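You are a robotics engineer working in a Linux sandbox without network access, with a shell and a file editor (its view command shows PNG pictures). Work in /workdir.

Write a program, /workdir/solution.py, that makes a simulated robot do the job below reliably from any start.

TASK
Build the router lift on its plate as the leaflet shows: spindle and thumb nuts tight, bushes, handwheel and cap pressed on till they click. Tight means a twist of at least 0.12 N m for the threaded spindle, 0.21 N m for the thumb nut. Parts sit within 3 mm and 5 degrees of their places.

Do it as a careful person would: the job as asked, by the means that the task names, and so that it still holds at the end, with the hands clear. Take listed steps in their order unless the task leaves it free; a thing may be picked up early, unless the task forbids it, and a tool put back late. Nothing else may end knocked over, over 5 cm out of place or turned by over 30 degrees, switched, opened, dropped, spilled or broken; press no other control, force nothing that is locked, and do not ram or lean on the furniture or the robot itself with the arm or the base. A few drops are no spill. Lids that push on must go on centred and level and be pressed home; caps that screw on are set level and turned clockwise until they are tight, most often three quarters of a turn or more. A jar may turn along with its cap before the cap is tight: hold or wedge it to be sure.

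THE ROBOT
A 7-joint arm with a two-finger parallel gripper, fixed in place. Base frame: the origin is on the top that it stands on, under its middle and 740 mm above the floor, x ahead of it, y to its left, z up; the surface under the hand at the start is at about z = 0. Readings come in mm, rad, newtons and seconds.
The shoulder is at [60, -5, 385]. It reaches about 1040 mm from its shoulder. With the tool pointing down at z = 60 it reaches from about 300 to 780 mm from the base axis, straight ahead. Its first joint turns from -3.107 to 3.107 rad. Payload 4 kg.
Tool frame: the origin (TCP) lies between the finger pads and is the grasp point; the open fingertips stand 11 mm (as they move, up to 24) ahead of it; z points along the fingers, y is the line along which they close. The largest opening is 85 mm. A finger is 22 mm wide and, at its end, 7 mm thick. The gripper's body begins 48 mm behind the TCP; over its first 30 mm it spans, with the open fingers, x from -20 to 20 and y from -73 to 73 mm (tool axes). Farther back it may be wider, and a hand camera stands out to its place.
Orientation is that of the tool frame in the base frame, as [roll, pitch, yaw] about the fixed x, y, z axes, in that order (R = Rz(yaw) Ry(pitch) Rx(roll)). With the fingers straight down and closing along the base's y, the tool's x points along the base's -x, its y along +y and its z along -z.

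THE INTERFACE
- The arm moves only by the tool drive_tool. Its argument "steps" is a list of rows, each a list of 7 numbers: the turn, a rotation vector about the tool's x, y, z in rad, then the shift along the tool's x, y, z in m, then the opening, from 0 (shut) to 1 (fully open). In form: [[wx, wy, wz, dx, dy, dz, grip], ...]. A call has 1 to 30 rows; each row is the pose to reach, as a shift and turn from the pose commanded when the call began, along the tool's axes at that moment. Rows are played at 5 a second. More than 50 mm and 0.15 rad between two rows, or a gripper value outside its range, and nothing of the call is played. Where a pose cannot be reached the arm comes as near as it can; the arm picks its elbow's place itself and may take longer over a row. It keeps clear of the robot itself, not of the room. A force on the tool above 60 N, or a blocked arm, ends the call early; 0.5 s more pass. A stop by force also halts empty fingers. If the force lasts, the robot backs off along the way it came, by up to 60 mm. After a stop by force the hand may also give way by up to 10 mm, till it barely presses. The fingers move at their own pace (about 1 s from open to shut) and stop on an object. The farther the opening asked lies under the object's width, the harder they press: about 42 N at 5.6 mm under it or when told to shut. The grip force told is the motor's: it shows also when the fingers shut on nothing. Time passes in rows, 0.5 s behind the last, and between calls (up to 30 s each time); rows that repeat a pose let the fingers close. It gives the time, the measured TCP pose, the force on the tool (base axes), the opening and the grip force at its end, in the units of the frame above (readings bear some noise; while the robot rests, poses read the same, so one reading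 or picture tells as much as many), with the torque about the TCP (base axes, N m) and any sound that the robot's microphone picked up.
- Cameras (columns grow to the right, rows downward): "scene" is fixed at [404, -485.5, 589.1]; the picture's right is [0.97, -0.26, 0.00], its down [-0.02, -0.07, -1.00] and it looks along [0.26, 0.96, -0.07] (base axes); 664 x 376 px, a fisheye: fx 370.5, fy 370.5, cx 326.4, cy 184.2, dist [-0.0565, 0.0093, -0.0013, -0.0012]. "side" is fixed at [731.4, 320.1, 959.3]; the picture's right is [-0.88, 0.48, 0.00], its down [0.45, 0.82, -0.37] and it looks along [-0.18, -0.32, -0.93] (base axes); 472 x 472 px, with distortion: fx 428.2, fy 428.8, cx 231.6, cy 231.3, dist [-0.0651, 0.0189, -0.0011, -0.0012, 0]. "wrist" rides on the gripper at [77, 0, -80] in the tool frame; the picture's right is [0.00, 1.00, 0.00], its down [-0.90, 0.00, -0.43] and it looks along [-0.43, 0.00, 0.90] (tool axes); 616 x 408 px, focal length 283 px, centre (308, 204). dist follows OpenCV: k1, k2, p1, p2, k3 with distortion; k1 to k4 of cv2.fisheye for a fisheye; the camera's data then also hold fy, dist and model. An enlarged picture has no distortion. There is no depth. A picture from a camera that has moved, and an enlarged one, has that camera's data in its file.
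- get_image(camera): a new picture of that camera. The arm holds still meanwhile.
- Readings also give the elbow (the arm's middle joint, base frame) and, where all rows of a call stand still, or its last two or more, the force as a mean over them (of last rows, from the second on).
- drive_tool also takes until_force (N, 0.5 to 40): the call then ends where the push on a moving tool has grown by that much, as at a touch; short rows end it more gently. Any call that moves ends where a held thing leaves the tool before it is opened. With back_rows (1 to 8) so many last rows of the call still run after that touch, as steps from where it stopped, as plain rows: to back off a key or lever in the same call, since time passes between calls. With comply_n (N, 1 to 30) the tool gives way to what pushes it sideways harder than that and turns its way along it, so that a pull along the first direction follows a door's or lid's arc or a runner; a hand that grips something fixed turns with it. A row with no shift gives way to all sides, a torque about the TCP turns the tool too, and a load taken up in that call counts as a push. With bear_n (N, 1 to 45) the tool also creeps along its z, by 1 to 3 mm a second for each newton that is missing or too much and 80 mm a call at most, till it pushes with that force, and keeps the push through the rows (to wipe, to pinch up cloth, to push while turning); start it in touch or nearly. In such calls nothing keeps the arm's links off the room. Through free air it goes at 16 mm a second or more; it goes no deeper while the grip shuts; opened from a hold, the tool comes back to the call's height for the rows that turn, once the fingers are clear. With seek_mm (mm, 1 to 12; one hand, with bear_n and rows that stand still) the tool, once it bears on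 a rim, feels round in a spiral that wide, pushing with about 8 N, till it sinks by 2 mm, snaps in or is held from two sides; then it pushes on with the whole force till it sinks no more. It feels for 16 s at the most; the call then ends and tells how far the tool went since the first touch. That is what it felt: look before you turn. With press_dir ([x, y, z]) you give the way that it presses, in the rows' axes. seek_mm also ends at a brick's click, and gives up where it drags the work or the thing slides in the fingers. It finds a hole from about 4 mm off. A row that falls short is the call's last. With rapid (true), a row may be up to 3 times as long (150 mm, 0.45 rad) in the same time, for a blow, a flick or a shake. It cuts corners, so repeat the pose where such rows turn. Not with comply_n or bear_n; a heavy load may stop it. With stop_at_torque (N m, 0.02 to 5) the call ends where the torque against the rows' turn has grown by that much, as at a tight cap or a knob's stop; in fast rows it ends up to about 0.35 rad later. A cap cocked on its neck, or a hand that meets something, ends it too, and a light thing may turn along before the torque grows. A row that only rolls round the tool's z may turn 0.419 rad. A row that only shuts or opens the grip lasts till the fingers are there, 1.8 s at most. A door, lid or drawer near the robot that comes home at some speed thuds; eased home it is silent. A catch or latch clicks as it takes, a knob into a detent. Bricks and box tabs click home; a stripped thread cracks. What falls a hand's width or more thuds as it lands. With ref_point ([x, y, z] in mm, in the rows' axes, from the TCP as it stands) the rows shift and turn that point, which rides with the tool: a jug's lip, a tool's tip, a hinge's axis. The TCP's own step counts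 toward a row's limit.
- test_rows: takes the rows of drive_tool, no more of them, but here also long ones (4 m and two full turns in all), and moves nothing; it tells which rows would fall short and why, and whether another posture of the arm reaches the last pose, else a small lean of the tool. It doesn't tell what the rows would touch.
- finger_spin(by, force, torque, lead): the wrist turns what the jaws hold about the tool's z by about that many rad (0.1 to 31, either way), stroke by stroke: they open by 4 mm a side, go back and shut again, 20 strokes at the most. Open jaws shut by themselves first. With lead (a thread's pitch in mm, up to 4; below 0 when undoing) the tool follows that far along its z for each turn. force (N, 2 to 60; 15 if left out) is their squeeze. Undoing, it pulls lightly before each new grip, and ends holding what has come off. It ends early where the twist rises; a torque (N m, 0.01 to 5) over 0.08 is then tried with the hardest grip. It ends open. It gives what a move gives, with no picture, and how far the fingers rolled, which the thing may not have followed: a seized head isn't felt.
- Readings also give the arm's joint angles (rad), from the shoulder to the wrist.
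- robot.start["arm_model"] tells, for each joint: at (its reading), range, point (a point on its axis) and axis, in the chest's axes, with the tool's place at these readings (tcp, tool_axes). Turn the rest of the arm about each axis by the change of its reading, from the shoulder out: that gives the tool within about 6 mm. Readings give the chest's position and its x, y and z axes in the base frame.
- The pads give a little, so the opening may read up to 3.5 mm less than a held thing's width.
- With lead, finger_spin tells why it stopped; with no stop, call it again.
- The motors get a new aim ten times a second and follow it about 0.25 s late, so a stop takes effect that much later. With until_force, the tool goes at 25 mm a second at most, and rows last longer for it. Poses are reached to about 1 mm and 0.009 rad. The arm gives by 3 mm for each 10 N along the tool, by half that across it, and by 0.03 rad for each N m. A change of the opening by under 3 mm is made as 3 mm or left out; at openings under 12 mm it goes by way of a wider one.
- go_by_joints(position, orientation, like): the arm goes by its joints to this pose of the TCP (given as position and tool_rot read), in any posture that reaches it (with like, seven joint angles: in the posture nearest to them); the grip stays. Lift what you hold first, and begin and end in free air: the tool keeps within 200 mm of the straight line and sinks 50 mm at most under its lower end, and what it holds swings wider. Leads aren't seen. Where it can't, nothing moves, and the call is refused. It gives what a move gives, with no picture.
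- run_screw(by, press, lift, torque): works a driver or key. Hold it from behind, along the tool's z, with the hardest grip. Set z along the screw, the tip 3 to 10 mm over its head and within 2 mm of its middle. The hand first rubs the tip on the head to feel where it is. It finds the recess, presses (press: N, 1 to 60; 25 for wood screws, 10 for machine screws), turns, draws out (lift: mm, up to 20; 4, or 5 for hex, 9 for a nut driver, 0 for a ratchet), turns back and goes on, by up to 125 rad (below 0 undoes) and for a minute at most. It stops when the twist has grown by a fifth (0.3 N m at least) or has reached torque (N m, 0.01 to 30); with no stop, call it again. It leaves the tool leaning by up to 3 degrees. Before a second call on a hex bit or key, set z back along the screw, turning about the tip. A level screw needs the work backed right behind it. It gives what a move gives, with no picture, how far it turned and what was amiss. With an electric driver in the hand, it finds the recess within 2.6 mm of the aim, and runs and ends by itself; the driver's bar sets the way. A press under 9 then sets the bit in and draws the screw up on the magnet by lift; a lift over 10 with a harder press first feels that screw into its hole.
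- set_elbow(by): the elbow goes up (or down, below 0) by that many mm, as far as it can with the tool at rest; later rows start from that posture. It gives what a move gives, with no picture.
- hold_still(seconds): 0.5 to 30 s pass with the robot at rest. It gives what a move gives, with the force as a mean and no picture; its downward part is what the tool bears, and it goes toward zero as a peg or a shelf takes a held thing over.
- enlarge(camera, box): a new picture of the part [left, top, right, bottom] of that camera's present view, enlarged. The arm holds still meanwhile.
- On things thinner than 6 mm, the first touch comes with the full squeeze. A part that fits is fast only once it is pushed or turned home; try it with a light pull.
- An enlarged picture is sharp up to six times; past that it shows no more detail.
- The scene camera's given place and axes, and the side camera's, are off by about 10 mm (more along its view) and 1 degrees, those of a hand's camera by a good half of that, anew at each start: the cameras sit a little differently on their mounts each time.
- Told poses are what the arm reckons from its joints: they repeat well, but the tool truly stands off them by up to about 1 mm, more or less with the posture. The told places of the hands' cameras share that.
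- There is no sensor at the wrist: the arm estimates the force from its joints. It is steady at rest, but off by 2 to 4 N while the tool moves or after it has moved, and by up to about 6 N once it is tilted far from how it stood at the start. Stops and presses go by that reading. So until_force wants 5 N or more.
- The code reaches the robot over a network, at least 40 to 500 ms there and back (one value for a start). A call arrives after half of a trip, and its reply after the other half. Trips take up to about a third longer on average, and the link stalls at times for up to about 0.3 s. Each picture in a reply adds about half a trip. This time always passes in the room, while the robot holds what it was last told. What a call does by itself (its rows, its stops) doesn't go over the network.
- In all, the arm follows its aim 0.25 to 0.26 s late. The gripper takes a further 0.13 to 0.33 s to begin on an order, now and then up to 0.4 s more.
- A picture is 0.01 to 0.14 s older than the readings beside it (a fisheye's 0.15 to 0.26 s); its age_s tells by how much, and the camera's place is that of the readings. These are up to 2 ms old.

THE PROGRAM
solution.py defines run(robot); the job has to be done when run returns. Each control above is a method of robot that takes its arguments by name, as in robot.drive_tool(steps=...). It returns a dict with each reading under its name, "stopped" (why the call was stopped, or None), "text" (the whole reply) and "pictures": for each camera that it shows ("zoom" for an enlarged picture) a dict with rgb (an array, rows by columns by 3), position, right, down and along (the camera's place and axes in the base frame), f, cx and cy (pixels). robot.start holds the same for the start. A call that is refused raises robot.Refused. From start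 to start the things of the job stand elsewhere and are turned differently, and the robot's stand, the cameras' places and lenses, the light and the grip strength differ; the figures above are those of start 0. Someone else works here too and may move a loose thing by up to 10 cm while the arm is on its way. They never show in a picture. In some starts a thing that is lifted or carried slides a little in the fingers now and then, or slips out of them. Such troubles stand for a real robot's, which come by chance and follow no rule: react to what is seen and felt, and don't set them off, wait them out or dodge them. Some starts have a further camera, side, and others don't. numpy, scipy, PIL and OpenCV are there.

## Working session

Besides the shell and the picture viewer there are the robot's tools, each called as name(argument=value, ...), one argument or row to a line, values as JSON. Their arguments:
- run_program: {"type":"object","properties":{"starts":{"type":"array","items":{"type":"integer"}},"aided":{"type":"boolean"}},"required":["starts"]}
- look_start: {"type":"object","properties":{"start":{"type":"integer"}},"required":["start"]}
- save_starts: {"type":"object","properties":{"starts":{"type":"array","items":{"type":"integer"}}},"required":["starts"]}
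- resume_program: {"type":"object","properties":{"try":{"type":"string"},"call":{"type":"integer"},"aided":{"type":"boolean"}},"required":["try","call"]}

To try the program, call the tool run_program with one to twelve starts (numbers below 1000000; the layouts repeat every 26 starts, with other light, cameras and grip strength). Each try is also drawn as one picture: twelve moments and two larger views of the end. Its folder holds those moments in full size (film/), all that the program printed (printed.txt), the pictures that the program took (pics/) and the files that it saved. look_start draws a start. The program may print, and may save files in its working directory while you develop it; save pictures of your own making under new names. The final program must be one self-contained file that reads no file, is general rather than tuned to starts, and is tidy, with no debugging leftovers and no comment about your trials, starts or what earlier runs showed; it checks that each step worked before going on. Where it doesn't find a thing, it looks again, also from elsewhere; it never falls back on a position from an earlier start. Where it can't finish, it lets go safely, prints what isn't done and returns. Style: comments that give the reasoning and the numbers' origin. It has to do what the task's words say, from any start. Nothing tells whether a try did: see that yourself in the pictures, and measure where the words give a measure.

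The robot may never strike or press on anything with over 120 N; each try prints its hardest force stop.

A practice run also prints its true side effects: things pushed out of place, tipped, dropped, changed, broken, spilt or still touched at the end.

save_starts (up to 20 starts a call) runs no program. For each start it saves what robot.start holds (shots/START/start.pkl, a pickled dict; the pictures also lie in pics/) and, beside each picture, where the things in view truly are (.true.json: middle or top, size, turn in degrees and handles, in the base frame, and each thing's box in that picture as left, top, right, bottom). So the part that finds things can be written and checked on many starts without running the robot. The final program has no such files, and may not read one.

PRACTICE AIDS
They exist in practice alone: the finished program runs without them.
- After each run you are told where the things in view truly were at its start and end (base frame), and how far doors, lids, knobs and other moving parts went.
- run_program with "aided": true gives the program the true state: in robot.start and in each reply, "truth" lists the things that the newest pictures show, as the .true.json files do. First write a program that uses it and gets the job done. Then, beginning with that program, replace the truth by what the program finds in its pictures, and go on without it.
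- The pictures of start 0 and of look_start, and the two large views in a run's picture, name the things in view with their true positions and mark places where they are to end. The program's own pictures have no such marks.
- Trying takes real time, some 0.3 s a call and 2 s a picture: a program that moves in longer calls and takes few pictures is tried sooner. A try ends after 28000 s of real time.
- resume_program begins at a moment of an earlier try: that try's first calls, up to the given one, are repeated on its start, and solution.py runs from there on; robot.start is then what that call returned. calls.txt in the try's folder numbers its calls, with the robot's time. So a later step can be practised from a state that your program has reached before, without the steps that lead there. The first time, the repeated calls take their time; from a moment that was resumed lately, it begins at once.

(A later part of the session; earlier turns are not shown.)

```bash
cd /workdir/dev; cat p1_base.py p2_vision.py
```

```text
"""Builds the router lift on its plate, step by step as the leaflet shows."""
import re
from collections import namedtuple
from contextlib import suppress
from itertools import compress, product
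from operator import itemgetter

import cv2
import numpy as np
from scipy.optimize import least_squares
from scipy.spatial.transform import Rotation

first = itemgetter(0)

# ---------------------------------------------------------------- poses (4 x 4, mm and rad)


def frame(position=(0, 0, 0), turn=(0, 0, 0)):
    """A pose from a position and a rotation vector or matrix."""
    pose = np.eye(4)
    turn = np.asarray(turn, float)
    pose[:3, :3] = turn if turn.ndim == 2 else Rotation.from_rotvec(turn).as_matrix()
    pose[:3, 3] = position
    return pose


def shift(x=0.0, y=0.0, z=0.0):
    return frame((x, y, z))


def spin(angle):
    return frame(turn=(0, 0, angle))


def inverse(pose):
    return frame(-pose[:3, :3].T @ pose[:3, 3], pose[:3, :3].T)


def apply(pose, points):
    return np.asarray(points, float) @ pose[:3, :3].T + pose[:3, 3]


def turn_of(pose):
    return Rotation.from_matrix(pose[:3, :3]).as_rotvec()


def heading(pose):
    """The direction of a pose's x axis, seen from above."""
    return np.arctan2(pose[1, 0], pose[0, 0])


def slant(pose):
    """The angle between a pose's z axis and the vertical."""
    return np.arccos(min(1.0, abs(pose[2, 2])))


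def level(angle):
    """The level unit vector with this heading."""
    return np.array([np.cos(angle), np.sin(angle), 0.0])


def wrap(angle):
    return (angle + np.pi) % (2 * np.pi) - np.pi


def between(start, end, share):
    """The pose that lies this share of the straight way from one pose to another."""
    step = inverse(start) @ end
    return start @ frame(step[:3, 3] * share, turn_of(step) * share)


def tool_down(position, yaw, lean=0.0):
    """Fingers down and the camera towards `yaw`; they lean about their closing line,
    the tips going towards the camera's side for lean > 0."""
    return shift(*position) @ spin(yaw) @ frame(turn=(np.pi, 0, 0)) @ frame(turn=(0, lean, 0))


def lean_of(tool):
    return np.arcsin(tool[2, 0])


def at_height(pose, z):
    return shift(z=z - pose[2, 3]) @ pose


# ---------------------------------------------------------------- the arm

FULL_OPENING = 85.0
# The hand camera in the tool frame, as told: columns right, down, along; pitched by 25.5 degrees.
TOLD_MOUNT = frame((77, 0, -79.5)) @ frame(turn=(0, np.radians(-25.5), 0)) @ spin(np.pi / 2)


class Trouble(Exception):
    """A step did not work out."""


def fingertip(opening):
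    """How far the tips stand ahead of the TCP. They swing on 57 mm links: 11 mm ahead when
    open, 24 mm when shut."""
    return np.sqrt(57.15 ** 2 - (opening / 2 - 5.5) ** 2) - 32.6


class Arm:
    """Moves the tool through absolute poses. drive_tool counts from the pose last commanded,
    which is not told, so that pose is tracked as `aim`."""

    def __init__(self, robot):
        self.robot = robot
        self.opening, self.mount = FULL_OPENING, TOLD_MOUNT
        self.clicked = self.dropped = False
        self.whole_picture = robot.get_image(camera="wrist")["pictures"]["wrist"]
        self.take(robot.start)
        self.aim = self.pose

    def take(self, reply):
        self.reply = reply
        self.pose = frame(reply["position"], Rotation.from_euler("xyz", reply["tool_rot"]).as_matrix())
        self.width, self.joints = reply["grip_width"], reply["joint angles"]
        self.clicked |= bool(re.search("heard:.*(snap|click)", reply["text"]))
        self.dropped |= "left the tool" in reply["text"]
        return reply

    def call(self, name, **arguments):
        """Any control that moves the arm by itself; the aim is then where the tool stands."""
        try:
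            reply = self.take(getattr(self.robot, name)(**arguments))
        except self.robot.Refused as refusal:
            raise Trouble(f"{name} was refused: {refusal}") from None
        self.aim = self.pose
        return reply

    def play(self, poses, **options):
        """Plays poses as rows, 30 to a call. Tells whether a touch that was asked for ended them."""
        grip = float(np.clip(self.opening / FULL_OPENING, 0, 1))
        for begin in range(0, len(poses), 30):
            path = [self.aim] + poses[begin:begin + 30]
            steps = [inverse(self.aim) @ pose for pose in path[1:]]
            rows = [[*turn_of(step).tolist(), *(step[:3, 3] / 1000).tolist(), grip] for step in steps]
            reply = self.call("drive_tool", steps=rows, **options)
            stopped = reply["stopped"] or ("out of reach" if "out of reach" in reply["text"] else None)
            if not stopped:
                self.aim = path[-1]
            elif "until_force" in options and "force" in stopped:
                # After a touch the commanded pose lies on the rows' line, as far along as the tool got.
                passed = [between(a, b, share) for a, b in zip(path, path[1:]) for share in np.linspace(0, 1, 21)]
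                self.aim = min(passed, key=lambda pose: np.linalg.norm(pose[:3, 3] - self.pose[:3, 3]))
                return True
            else:
                raise Trouble(f"the arm stopped: {stopped}")
        return False

    def rows(self, goals, step):
        """Poses along straight lines through the goals, at most `step` mm and 0.12 rad apart.
        The last is repeated, so that the arm comes to rest."""
        poses, last = [], self.aim
        for goal in goals:
            way = inverse(last) @ goal
            count = int(np.ceil(max(np.linalg.norm(way[:3, 3]) / step, np.linalg.norm(turn_of(way)) / 0.12, 1)))
            poses += [between(last, goal, (k + 1) / count) for k in range(count)]
            last = goal
        return poses + [last]

    def move(self, *goals, step=40.0):
        """A move through free air."""
        self.play(self.rows(goals, step))
        # Readings scatter by 0.3 mm: a difference of that size corrects the tracked aim only by half.
        small = np.linalg.norm(self.aim[:3, 3] - self.pose[:3, 3]) < 1
        self.aim = between(self.aim, self.pose, 0.5 if small else 1)

    def feel(self, goal, step, force=7.0):
        """A move that ends at a touch. Tells whether there was one."""
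        return self.play(self.rows([goal], step), until_force=force)

    def seek(self):
        """Bears down on a rim and feels round for the hole."""
        still = [0.0] * 6 + [self.opening / FULL_OPENING]
        self.call("drive_tool", steps=[still] * 2, bear_n=10, seek_mm=4, press_dir=(-self.aim[2, :3]).tolist())

    def set_opening(self, opening):
        self.opening = min(opening, FULL_OPENING)
        self.play([self.aim] * 2)

    def go_plainly(self, goal):
        """Goes by the joints to the plain posture: elbow up in the arm's plane, last joint in mid range."""
        self.call("go_by_joints", position=goal[:3, 3].tolist(), like=[np.arctan2(goal[1, 3], goal[0, 3]), 0.4, 0, 1.3, 0, 1.1, 0],
                  orientation=Rotation.from_matrix(goal[:3, :3]).as_euler("xyz").tolist())

    def survey(self):
        """All that the hand camera sees, twice enlarged and put together from four pictures."""
        height, width = (size // 2 for size in self.whole_picture["rgb"].shape[:2])
        tiles = [self.robot.enlarge(camera="wrist", box=[x, y, x + width, y + height])["pictures"]["zoom"]
                 for y in (0, height) for x in (0, width)]
        upper, lower = (stitched(left["rgb"], right["rgb"], 1) for left, right in (tiles[:2], tiles[2:]))
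        return View({**tiles[0], "rgb": stitched(upper, lower, 0)}, self.mount)

    def look(self, points=None, margin=8.0):
        """A picture from the hand camera, enlarged round these points (base frame) if given."""
        if points is None:
            picture = self.robot.get_image(camera="wrist")["pictures"]["wrist"]
        else:
            whole = self.whole_picture
            height, width = whole["rgb"].shape[:2]
            seen = apply(inverse(self.pose @ self.mount), points)
            depth = np.maximum(seen[:, 2:], 20)
            pixels = seen[:, :2] / depth * whole["f"] + (whole["cx"], whole["cy"])
            low = (pixels - margin * whole["f"] / depth).min(0)
            high = (pixels + margin * whole["f"] / depth).max(0)
            # Past six times an enlargement shows nothing new.
            size = np.array([width, height]) * np.clip(max((high - low) / (width, height)), 1 / 6, 0.99)
            corner = np.clip((low + high - size) / 2, 0, (width, height) - size)
            box = [int(v) for v in (*corner, *(corner + size))]
            picture = self.robot.enlarge(camera="wrist", box=box)["pictures"]["zoom"]
        return View(picture, self.mount)


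# ---------------------------------------------------------------- seeing: edges against outlines


class Outline:
    """Points on a thing's sharp edges, with the edges' directions."""

    def __init__(self, points, tangents):
        self.points, self.tangents = np.asarray(points, float), np.asarray(tangents, float)

    def moved(self, pose):
        return Outline(apply(pose, self.points), self.tangents @ pose[:3, :3].T)

    def only(self, keep):
        return Outline(self.points[keep], self.tangents[keep])

    def seen_from(self, eye):
        return self


def circle(radius, z, x=0.0, y=0.0):
    count = int(np.clip(4 * radius, 32, 80))
    angle = (np.arange(count) + 0.5) * 2 * np.pi / count
    cos, sin, flat = np.cos(angle), np.sin(angle), np.zeros(count)
    return Outline(np.c_[x + radius * cos, y + radius * sin, z + flat], np.c_[-sin, cos, flat])


def line(start, end, spacing):
    start, end = np.array(start, float), np.array(end, float)
    length = np.linalg.norm(end - start)
    count = max(2, int(length / spacing))
    share = (np.arange(count)[:, None] + 0.5) / count
    return Outline(start + share * (end - start), np.tile((end - start) / length, (count, 1)))


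def polygon(corners, z, spacing=4.0):
    return join(line((*corners[k - 1], z), (*corners[k], z), spacing) for k in range(len(corners)))


def rectangle(x0, x1, y0, y1, z):
    return polygon([(x0, y0), (x1, y0), (x1, y1), (x0, y1)], z)


def join(outlines):
    outlines = list(outlines)
    return Outline(np.vstack([one.points for one in outlines]), np.vstack([one.tangents for one in outlines]))


def blur(image, sigma):
    return cv2.GaussianBlur(image, (0, 0), sigma)


def sample(image, pixels):
    """Values between pixels; zero outside the image."""
    flat = pixels.reshape(-1, pixels.shape[-2], 2).astype(np.float32)
    values = cv2.remap(image, flat[..., 0], flat[..., 1], cv2.INTER_LINEAR)
    return values.reshape(pixels.shape[:-1] + image.shape[2:])


def stitched(one, other, axis):
    """Two pictures side by side, the second's exposure matched to the first's along the seam."""
    gain = np.median((one.take(-1, axis) + 1.0) / (other.take(0, axis) + 1.0), axis=0)
    return np.concatenate([one, (other * gain).clip(0, 255).astype(np.uint8)], axis)


def edge_field(tones):
    """Each pixel's edge as (cos, sin) of twice its direction, scaled by the contrast round about.
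    So faint and strong edges count alike, and it doesn't matter which side is the brighter: on
    bare metal that changes with every view. Also returns the gradient that grain alone makes."""
    gx, gy = (cv2.Sobel(tones, cv2.CV_32F, dx, 1 - dx, scale=0.125) for dx in (1, 0))
    xx, yy, xy = (gx * gx).sum(2), (gy * gy).sum(2), (gx * gy).sum(2)
    energy = xx + yy
    grain = max(float(np.sqrt(np.median(np.append(energy[energy > 0], 0)))), 0.015)
    field = np.dstack([xx - yy, 2 * xy]) / (blur(energy, 2.5) + (3 * grain) ** 2)[..., None]
    return field.astype(np.float32), grain


def doubled(normals):
    return np.c_[normals[:, 0] ** 2 - normals[:, 1] ** 2, 2 * normals[:, 0] * normals[:, 1]]


class View:
    """One picture of the hand camera, with the tool's pose at that moment."""

    def __init__(self, picture, mount):
        self.rgb = picture["rgb"]
        axes = np.array([picture["right"], picture["down"], picture["along"]], float).T
        # The picture tells its pose more finely than the joint readings do.
        self.tool = frame(picture["position"], Rotation.from_matrix(axes).as_matrix()) @ inverse(TOLD_MOUNT)
        self.camera = self.tool @ mount
        self.focal = picture["f"]
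        self.centre = np.array([picture["cx"], picture["cy"]]) - 0.5
        # The root evens out the grain of dark and bright places.
        self.tones = blur(np.sqrt(self.rgb.astype(np.float32) + 4), 0.9)
        self.field, self.grain = edge_field(self.tones)
        self.news = np.ones(self.rgb.shape[:2], np.float32)

    def project(self, points, camera=None):
        seen = apply(inverse(self.camera if camera is None else camera), points)
        return seen[..., :2] / np.maximum(seen[..., 2:], 1.0) * self.focal + self.centre

    def on_plane(self, pixels, z):
        """The points of a level plane that show at these pixels."""
        slopes = (np.asarray(pixels) - self.centre) / self.focal
        rays = slopes @ self.camera[:3, :2].T + self.camera[:3, 2]
        return self.camera[:3, 3] + rays * (z - self.camera[2, 3]) / rays[..., 2:]

    def changes_since(self, before, z):
        """Compares this picture with an earlier one from the same place. `news` then tells where
        edges have come or gone; returns the boxes round those places, the plainest first."""
        height, width = self.rgb.shape[:2]
        pixels = np.dstack(np.meshgrid(np.arange(width), np.arange(height)))
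        # Details only, as the exposure varies. The hand is back within 2 mm of its place: the
        # room is matched by way of the plane, and the fingers, which go along, as they are.
        now, then = (view.tones - blur(view.tones, 4) for view in (self, before))
        excess, slack = np.inf, np.ones((3, 3), np.uint8)
        for old in (sample(then, before.project(self.on_plane(pixels, z))), then):
            beyond = np.maximum(now - cv2.dilate(old, slack), cv2.erode(old, slack) - now).clip(0)
            excess = np.minimum(excess, blur(np.linalg.norm(beyond, axis=2), 2))
        excess = (excess - 3 * np.median(excess)) / CHANGE
        self.news = cv2.dilate(excess.clip(0, 1), np.ones((7, 7), np.uint8))
        _, labels, boxes, _ = cv2.connectedComponentsWithStats(cv2.dilate(np.uint8(excess > 1), np.ones((13, 13), np.uint8)))
        amounts = np.bincount(labels.ravel(), (excess - 1).clip(0).ravel())
        return [boxes[k, :4] for k in np.argsort(-amounts)[:6] if amounts[k] > 300]

    def inside(self, pixels, border=3):
        height, width = self.rgb.shape[:2]
        return ((pixels >= border) & (pixels < (width - border, height - border))).all(-1)

    def pixels_per_mm(self, points):
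        return self.focal / max(float(np.median(apply(inverse(self.camera), points)[..., 2])), 20.0)

    def outline_of(self, thing, pose):
        """The edges of a thing at this pose that lie in the picture, in its own frame.
        Edges that run towards the camera have no direction there and are left out."""
        eye = apply(inverse(pose), self.camera[:3, 3])
        outline = thing.seen_from(eye)
        rays = outline.points - eye
        across = abs((rays * outline.tangents).sum(1)) < 0.96 * np.linalg.norm(rays, axis=1)
        return outline.only(across & self.inside(self.project(apply(pose, outline.points))))

    def trace(self, outline):
        """Where an outline (base frame) shows, and its unit normals there."""
        pixels = self.project(outline.points)
        along = self.project(outline.points + 0.1 * outline.tangents) - pixels
        along /= np.linalg.norm(along, axis=1, keepdims=True) + 1e-12
        return pixels, np.c_[along[:, 1], -along[:, 0]]

    def edges_near(self, outline, reach):
        """For each point the clearest edge within `reach` mm that runs its way:
        (where, normal, whether there is one)."""
        pixels, normals = self.trace(outline)
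        span = max(reach * self.pixels_per_mm(outline.points), 1.5)
        offsets = np.arange(-np.ceil(span) - 1, np.ceil(span) + 1.1, 0.5)
        probes = pixels[:, None] + normals[:, None] * offsets[:, None]
        slope = np.linalg.norm(np.gradient(sample(self.tones, probes), 0.5, axis=1), axis=2)
        aligned = (sample(self.field, probes) * doubled(normals)[:, None]).sum(2)
        left, middle, right = slope[:, :-2], slope[:, 1:-1], slope[:, 2:]
        peak = (middle >= left) & (middle > right) & (middle > 2.5 * self.grain) & (aligned[:, 1:-1] > 0.2)
        worth = np.sqrt(middle) * peak * np.exp(-(offsets[1:-1] / span) ** 2) * (abs(offsets[1:-1]) <= span)
        rows, best = np.arange(len(pixels)), worth.argmax(1)
        a, b, c = left[rows, best], middle[rows, best], right[rows, best]
        offset = offsets[1:-1][best] + 0.25 * np.clip((a - c) / (a - 2 * b + c - 1e-9), -1, 1)
        found = (worth[rows, best] > 0) & self.inside(pixels, span + 3)
        return pixels + normals * offset[:, None], normals, found

    def share(self, thing, pose):
        """How much of a thing's outline lies on edges, to a quarter of a mm or a pixel."""
        outline = self.outline_of(thing, pose).moved(pose)
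        if len(outline.points) < FEWEST_POINTS:
            return 0.0
        near = max(0.25 * self.pixels_per_mm(outline.points), 0.8)
        edges, _, found = self.edges_near(outline, 0.3)
        return float(np.mean(found & (np.linalg.norm(edges - self.project(outline.points), axis=1) < near)))

    def from_above(self, centre, half, grid):
        """The edge field of a square of the level plane through `centre`, as a map."""
        steps = np.arange(-half, half + 1) * grid
        x, y = np.meshgrid(centre[0] + steps, centre[1] + steps)
        pixels = self.project(np.dstack([x, y, np.full(x.shape, centre[2])]))
        fine = self.pixels_per_mm([centre]) * grid
        tones = sample(blur(self.tones, 0.4 * fine) if fine > 1.5 else self.tones, pixels)
        valid = cv2.erode(self.inside(pixels).astype(np.uint8), np.ones((5, 5), np.uint8))
        field = blur(edge_field(tones)[0] * (valid * sample(self.news, pixels))[..., None], 0.8)
        return field / np.maximum(np.linalg.norm(field, axis=2, keepdims=True), 1)


FEWEST_POINTS = 20
CHANGE = 0.25
CHANCE = 0.3


def nudged(pose, change, axes=None):
    """A pose shifted along, and turned about, the axes of a frame (its own, if none is given)."""
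    axes = pose if axes is None else axes
    return axes @ frame(change[:3], change[3:]) @ inverse(axes) @ pose


def softened(misses, knee):
    """Misses for least squares: beyond the knee they grow only slowly, so wrong edges weigh little."""
    return np.sign(misses) * np.sqrt(np.log1p((misses / knee) ** 2)) * knee


def minimise(costs, values, rounds=15):
    """Least squares in steps from the given values, which are in units of their expected errors."""
    return values + least_squares(lambda step: costs(values + step), np.zeros(len(values)), max_nfev=rounds).x


def scan(view, thing, attitudes, centre, span, grid, count):
    """The best places for a thing within `span` of a centre, as (score, pose). Each attitude is
    a pose of the thing about that centre; its outline, cast from the camera onto the level plane
    through the centre, is slid over the picture's map of that plane."""
    eye, stencils = view.camera[:3, 3], []
    for attitude in attitudes:
        pose = shift(*centre) @ attitude
        outline = thing.seen_from(apply(inverse(pose), eye)).moved(pose)
        here, ahead = (eye[:2] + (points - eye)[:, :2] * (centre[2] - eye[2]) / (points - eye)[:, 2:]
                       for points in (outline.points, outline.points + outline.tangents))
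        # An edge weighs as much as it is long on the map.
        weights = -doubled(ahead - here) / (np.linalg.norm(ahead - here, axis=1, keepdims=True) + 1e-6)
        stencils.append((np.round((here - centre[:2]) / grid).astype(int), weights))
    margin, half = max(int(abs(cells).max()) for cells, _ in stencils), int(span / grid)
    field = view.from_above(centre, half + margin, grid)
    best = np.full((2 * half + 1,) * 2, -np.inf, np.float32)
    which = np.zeros(best.shape, int)
    for index, (cells, weights) in enumerate(stencils):
        stencil = np.zeros((2 * margin + 1, 2 * margin + 1, 2), np.float32)
        np.add.at(stencil, (cells[:, 1] + margin, cells[:, 0] + margin), weights)
        # Edges that fall together count once; each cell counts for the pose by what it shows above chance.
        stencil /= np.maximum(np.linalg.norm(stencil, axis=2, keepdims=True), 1)
        score = cv2.matchTemplate(field, stencil, cv2.TM_CCORR) - CHANCE * np.linalg.norm(stencil, axis=2).sum()
        which[score > best] = index
        best = np.maximum(best, score)
    found = []
    for _ in range(count):
        row, column = np.unravel_index(best.argmax(), best.shape)
        place = np.add(centre, ((column - half) * grid, (row - half) * grid, 0))
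        found.append((float(best[row, column]), shift(*place) @ attitudes[which[row, column]]))
        cv2.circle(best, (int(column), int(row)), 3, -np.inf, -1)
    return found


def sweep(view, thing, pose, spans, pitch, axes=None):
    """Tries a thing's outline on a grid of nudges of its pose, up to `spans` (3 shifts, 3 turns),
    so fine that its points move by `pitch` mm from one to the next. Returns the best pose."""
    outline = view.outline_of(thing, pose)
    if len(outline.points) < FEWEST_POINTS:
        return pose
    pixels, normals = view.trace(outline.moved(pose))
    scale = view.pixels_per_mm(apply(pose, outline.points))
    motions, grids = [], []
    for axis in np.flatnonzero(spans):
        change = np.eye(6)[axis] * spans[axis]
        motion = (view.project(apply(nudged(pose, change, axes), outline.points))
                  - view.project(apply(nudged(pose, -change, axes), outline.points))) / 2
        steps = int(np.ceil(np.linalg.norm(motion, axis=1).max() / scale / pitch))
        motions.append(motion / spans[axis])
        grids.append(np.linspace(-spans[axis], spans[axis], 2 * steps + 1))
    changes = np.stack(np.meshgrid(*grids), -1).reshape(-1, len(grids))
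    field = blur(view.field, max(0.6 * pitch * scale, 0.5))
    wanted, motions = doubled(normals), np.array(motions)
    scores = np.concatenate([
        (sample(field, pixels + np.tensordot(changes[k:k + 4000], motions, 1)) * wanted).sum((1, 2))
        for k in range(0, len(changes), 4000)])
    best = np.zeros(6)
    best[np.flatnonzero(spans)] = changes[scores.argmax()]
    return nudged(pose, best, axes)


def refine(views, thing, pose, doubts, reaches=(0.6, 0.4, 0.3), prior=None, axes=None):
    """Fits a thing's pose to the edges near its outline, within shrinking reaches (mm). `doubts`
    tells how far each of the six nudges may be expected to go from the prior pose (0: not at all)."""
    doubts = np.asarray(doubts, float)
    free = np.flatnonzero(doubts)
    prior = pose if prior is None else prior
    axes = prior if axes is None else axes

    def posed(values):
        change = np.zeros(6)
        change[free] = values * doubts[free]
        return nudged(prior, change, axes)

    away = inverse(axes) @ pose @ inverse(prior) @ axes
    values = np.r_[away[:3, 3], turn_of(away)][free] / doubts[free]
    for reach in reaches:
        pose, sights = posed(values), []
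        for view in views:
            outline = view.outline_of(thing, pose)
            if len(outline.points) >= FEWEST_POINTS:
                edges, normals, found = view.edges_near(outline.moved(pose), reach)
                scale = view.pixels_per_mm(apply(pose, outline.points))
                sights.append((view, outline.points[found], edges[found], normals[found] / scale))

        def costs(trial):
            # A point that misses by 0.3 mm costs as much as a nudge by one doubt.
            moved = posed(trial)
            misses = [((view.project(apply(moved, points)) - edges) * normals).sum(1)
                      for view, points, edges, normals in sights]
            return np.concatenate([softened(miss, reach / 3) / 0.3 for miss in misses] + [trial])

        values = minimise(costs, values)
    return posed(values)
```

```bash
cd /workdir/dev; cat p3_plate.py p4_parts.py
```

```text
# ---------------------------------------------------------------- the plate and the camera's mount
# Sizes were measured with the hand camera. The plate's frame has its origin on the spindle's
# axis, level with the board that the kit lies on; x runs along the row of studs and bosses, and
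# y points away from the router's hole, towards the leaflet.

BOARD_Z, PLATE_TOP = 20.0, 10.0
# At this height of the TCP the hand is well above the leaflet, and the camera sees the whole board.
HIGH = 430.0
ROD_X, STUD_X = 60.0, 105.0
PLATE_RINGS = join([circle(20.1, PLATE_TOP, 0, -52), circle(13.3, 22), circle(16.4, 22)]
                   + [circle(radius, 30, x) for x in (-ROD_X, ROD_X) for radius in (6.25, 19.35)])
PLATE = join([PLATE_RINGS, rectangle(-125, 125, -100, 35, PLATE_TOP)])


def plate_in(view, spot):
    """The likeliest pose of the plate in a picture from high above a spot, as (share, pose)."""
    attitudes = [frame((0, 0, -PLATE_TOP), (0, 0, yaw)) for yaw in np.radians(np.arange(0, 360, 2))]
    fits = []
    for _, rough in scan(view, PLATE, attitudes, np.r_[spot, BOARD_Z + PLATE_TOP], 350, 2.5, 5):
        pose = refine([view], PLATE, rough, (10, 10, 10, 0, 0, 0.05), (8, 5, 3, 2))
        fits.append((view.share(PLATE, pose), pose))
    return max(fits, key=first)


def find_plate(arm):
    """The plate's rough pose. Looks from further places until it shows."""
    for azimuth, radius in ((0, 540), (0.5, 520), (-0.5, 520), (0, 400), (0, 650), (1.1, 500), (-1.1, 500)):
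        spot = radius * level(azimuth)[:2]
        arm.go_plainly(tool_down((*spot, HIGH), azimuth, 0.3))
        view = arm.look()
        share, pose = plate_in(view, spot)
        note("plate", view, PLATE, pose, share)
        if share > 0.45:
            return pose
    raise Trouble("the plate is not to be seen")


def calibrate(arm, plate):
    """Finds the hand camera's true mount (it is off by up to 10 mm) and the plate's exact pose.
    Turning the hand shows the camera's place across the tool, a second height its direction,
    and leaning its place along the tool. Returns the plate's pose."""
    # Expected errors: the mount's as told; the plate's of a first sight, but it lies level.
    doubts = np.array([8, 8, 8, 0.02, 0.02, 0.02, 30, 30, 10, 0.002, 0.002, 0.1])
    state, sights = np.zeros(12), []

    def unpack(values):
        return nudged(TOLD_MOUNT, values[:6] * doubts[:6]), nudged(plate, values[6:] * doubts[6:])

    def costs(values):
        mount, pose = unpack(values)
        points = apply(pose, PLATE.points)
        misses = np.concatenate([((view.project(points, view.tool @ mount) - edges) * normals).sum(1)[found] / scale
                                 for view, scale, edges, normals, found in sights])
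        return np.r_[softened(misses, 0.4) / 1.2, values]

    ahead = np.arctan2(plate[1, 3], plate[0, 3])
    stations = ((0, 290, 0), (1.5, 290, 0), (1.5, 185, 0), (0.75, 185, 0.4), (0, 185, 0),
                (0, 200, -0.3), (-0.75, 185, 0.4), (-1.5, 185, 0), (-1.5, 290, 0))
    for yaw, height, lean in stations:
        pose = unpack(state)[1]
        spot = apply(pose, (0, -20, height)) - height * np.tan(lean) / 2 * level(ahead + yaw)
        arm.move(tool_down(spot, ahead + yaw, lean))
        known = len(sights) > 2
        view = arm.look(apply(pose, PLATE_RINGS.points), 8 if known else 25)
        seen = sweep(view, PLATE, pose, (6, 6, 0, 0, 0, 0) if known else (24, 24, 0, 0, 0, 0.03), 1.0)
        seen = refine([view], PLATE, seen, (3, 3, 8, 0.02, 0.02, 0.02), (2.5, 1.5, 0.8, 0.5))
        seen = refine([view], PLATE_RINGS, seen, (1, 1, 1, 0.005, 0.005, 0.005), (0.5,))
        note("calib", view, PLATE, seen, view.share(PLATE_RINGS, seen), (inverse(pose) @ seen)[:3, 3])
        if view.share(PLATE_RINGS, seen) > 0.35:
            placed = PLATE.moved(seen)
            sights.append((view, view.pixels_per_mm(placed.points), *view.edges_near(placed, 0.5)))
            state = minimise(costs, state, 25)
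            arm.mount = unpack(state)[0]
    if len(sights) < 6:
        raise Trouble("the plate shows too poorly to calibrate the camera")
    plate = unpack(state)[1]
    return frame(plate[:3, 3], (0, 0, heading(plate)))


# ---------------------------------------------------------------- the parts


class Round:
    """A turned part. Its frame stands on the middle of its foot, with z up its axis.

    profile: the corners (radius, z) of its outside, from foot to top.
    bore: (radius, from z, to z) of its hole; marks: further rings that show on its faces.
    band: (from z, to z) of where the fingers take it. Their tips go no lower, as they would meet
    what it is set on, unless `deepest` tells how low they may go."""

    middle, lean, is_bar = (0, 0), 0.0, False

    def __init__(self, name, profile, band, bore=None, marks=(), either_way=False, deepest=None):
        self.name, self.band, self.bore, self.either_way = name, band, bore, either_way
        self.profile, self.deepest = np.array(profile, float), band[0] if deepest is None else deepest
        self.radius, self.height = self.profile.max(0)
        self.width = 2 * self.radius_at(np.mean(band))
        self.thinnest = min(self.width, self.height)
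        self.mouth_radius = bore[0] if bore else self.radius
        rings = [corner for corner in profile if corner[0] > 0] + list(marks)
        if bore:
            rings += [(bore[0], z) for z in bore[1:]]
        self.rings = join(circle(*ring) for ring in rings)
        self.hull = self.rings.points

    def radius_at(self, z):
        return np.interp(z, self.profile[:, 1], self.profile[:, 0], left=0, right=0)

    def seen_from(self, eye):
        """Its rings and flanks, as far as it doesn't hide them itself."""
        towards, distance = np.arctan2(eye[1], eye[0]), np.hypot(eye[0], eye[1])
        pieces = [self.rings]
        for (radius, low), (above, high) in zip(self.profile, self.profile[1:]):
            if radius == above < distance and high > low:
                for angle in towards + np.arccos(radius / distance) * np.array([-1, 1]):
                    spot = (radius * np.cos(angle), radius * np.sin(angle))
                    pieces.append(line((*spot, low), (*spot, high), 1.5))
        outline = join(pieces)
        rays = eye - outline.points
        rays /= np.linalg.norm(rays, axis=1, keepdims=True)
        probes = outline.points[:, None] + rays[:, None] * np.geomspace(0.4, self.height + 2 * self.radius, 18)[:, None]
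        out, z = np.hypot(probes[..., 0], probes[..., 1]), probes[..., 2]
        solid = out < self.radius_at(z) - 0.03
        if self.bore:
            solid &= (out > self.bore[0] + 0.03) | (z < self.bore[1]) | (z > self.bore[2])
        return outline.only(~solid.any(1))

    def attitudes(self):
        """Every way it may lie, tilt by tilt, so finely that its ends move 2.5 mm from one to the next."""
        size = np.hypot(self.radius, self.height / 2)
        for tilt in np.radians(np.arange(0, 91 if self.either_way else 181, 15)):
            count = max(1, int(2 * np.pi * np.sin(tilt) * size / 2.5))
            yield [spin(2 * np.pi * k / count) @ frame(turn=(0, tilt, 0)) for k in range(count)]


class Bar:
    """A flat part that is taken across its width, at `middle`. Its frame is the plate's when it
    is in place, lifted to its underside."""

    is_bar = True

    def __init__(self, name, top, middle, width, band, either_way, lean=0.0):
        self.name, self.top, self.middle, self.width, self.band = name, top, middle, width, band
        self.either_way, self.lean, self.height = either_way, lean, top.points[0, 2]
        self.thinnest, self.deepest, self.mouth_radius = width, band[0], 11
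        self.hull = np.vstack([top.points, top.points * (1, 1, 0)])
        self.radius = np.hypot(*top.points[:, :2].T).max()

    def seen_from(self, eye):
        return self.top

    def attitudes(self):
        yield [spin(angle) for angle in np.arange(0, np.pi if self.either_way else 2 * np.pi, 2.5 / self.radius)]


def barrel(radius, low, high, bevel=(0.6, 0.6)):
    """The corners of a cylinder whose edges are bevelled by (width, height)."""
    return [(radius - bevel[0], low), (radius, low + bevel[1]), (radius, high - bevel[1]), (radius - bevel[0], high)]


def carriage_top(z=22):
    ring, edge = circle(42.6, z, 0, -52), rectangle(-83, 83, -19, 26, z)
    sixths = np.arange(6) * np.pi / 3
    hexagons = [polygon(radius * np.c_[np.sin(sixths), np.cos(sixths)], z, 1.5) for radius in (11.1, 6.25)]
    return join([circle(9.25, z, -ROD_X), circle(9.25, z, ROD_X), circle(32.35, z, 0, -52), *hexagons,
                 ring.only(ring.points[:, 1] < -21),
                 edge.only((edge.points[:, 1] > -19) | (abs(edge.points[:, 0]) > 28))])


def bridge_top(z=10):
    holes = ((4.56, -STUD_X), (6.68, -ROD_X), (8.2, 0), (6.68, ROD_X), (4.56, STUD_X))
    return join([rectangle(-120, 120, -16, 16, z)] + [circle(radius, z, x) for radius, x in holes])


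BEARING = Round("thrust bearing", barrel(12.95, 0, 12), (5.5, 11.4), (4.48, 0, 12),
                [(radius, z) for radius in (6.97, 10.45) for z in (0, 12)], either_way=True)
ROD = Round("guide rod", barrel(5.99, 0, 118, (1.5, 2.5)), (96, 115), either_way=True)
BUFFER = Round("rubber buffer", barrel(19.92, 0, 8), (1, 7.4), (6.55, 0, 8), either_way=True)
BUSH = Round("bush", barrel(8.96, 0, 20)[:2] + [(8.96, 20)] + barrel(12.5, 20, 28), (20.6, 27.4), (6.3, 0, 28), deepest=18)
SPINDLE = Round("threaded spindle", [(2.8, 0), (3.98, 2), (3.98, 27.5), (5.97, 29.5), (5.97, 91), (3.98, 93),
                                     (3.98, 143), (2.8, 145)], (78, 90))
TUBE = Round("pillar tube", barrel(8.96, 0, 108), (86, 107), (4.55, 0, 108), either_way=True)
COLLAR = Round("brass collar", barrel(7.97, 0, 10)[:2] + [(7.97, 10)] + barrel(11.95, 10, 18), (11.5, 17.4), (4.25, 0, 18))
WASHER = Round("pillar washer", barrel(10.95, 0, 3), (0.6, 2.4), (4.4, 0, 3), either_way=True, deepest=-2.5)
SCALE = Round("scale ring", barrel(19.95, 0, 9), (2, 8.4), (4.4, 0, 9), either_way=True)
NUT = Round("thumb nut", [(8.5, 0), (8.5, 4)] + barrel(14.65, 4, 14), (4, 13.4), (4.2, 0, 14))
WHEEL = Round("handwheel", [(10.7, 0), (10.7, 20)] + barrel(27.95, 20, 35), (21, 34.4), (9.3, 27, 35))
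CAP = Round("hub cap", [(9, 0), (9, 4), (12.98, 4), (12.98, 13), (0, 16)], (5.5, 13))
CARRIAGE = Bar("carriage", carriage_top(), (0, 2.3), 47.8, (11, 22), either_way=False, lean=0.15)
BRIDGE = Bar("bridge", bridge_top(), (0, 0), 32, (2, 10), either_way=True)
CUP = Round("cup", [(16.95, 10), (16.95, 21.4), (16.4, 22)], (10, 21), (13.3, 18, 22))
BOSS = Round("boss", [(19.92, 10), (19.92, 29.4), (19.35, 30)], (10, 29), (6.25, 10, 30))
STUD = Round("stud", [(3.95, 10), (3.95, 138.5), (3.05, 140)], (10, 138))
```

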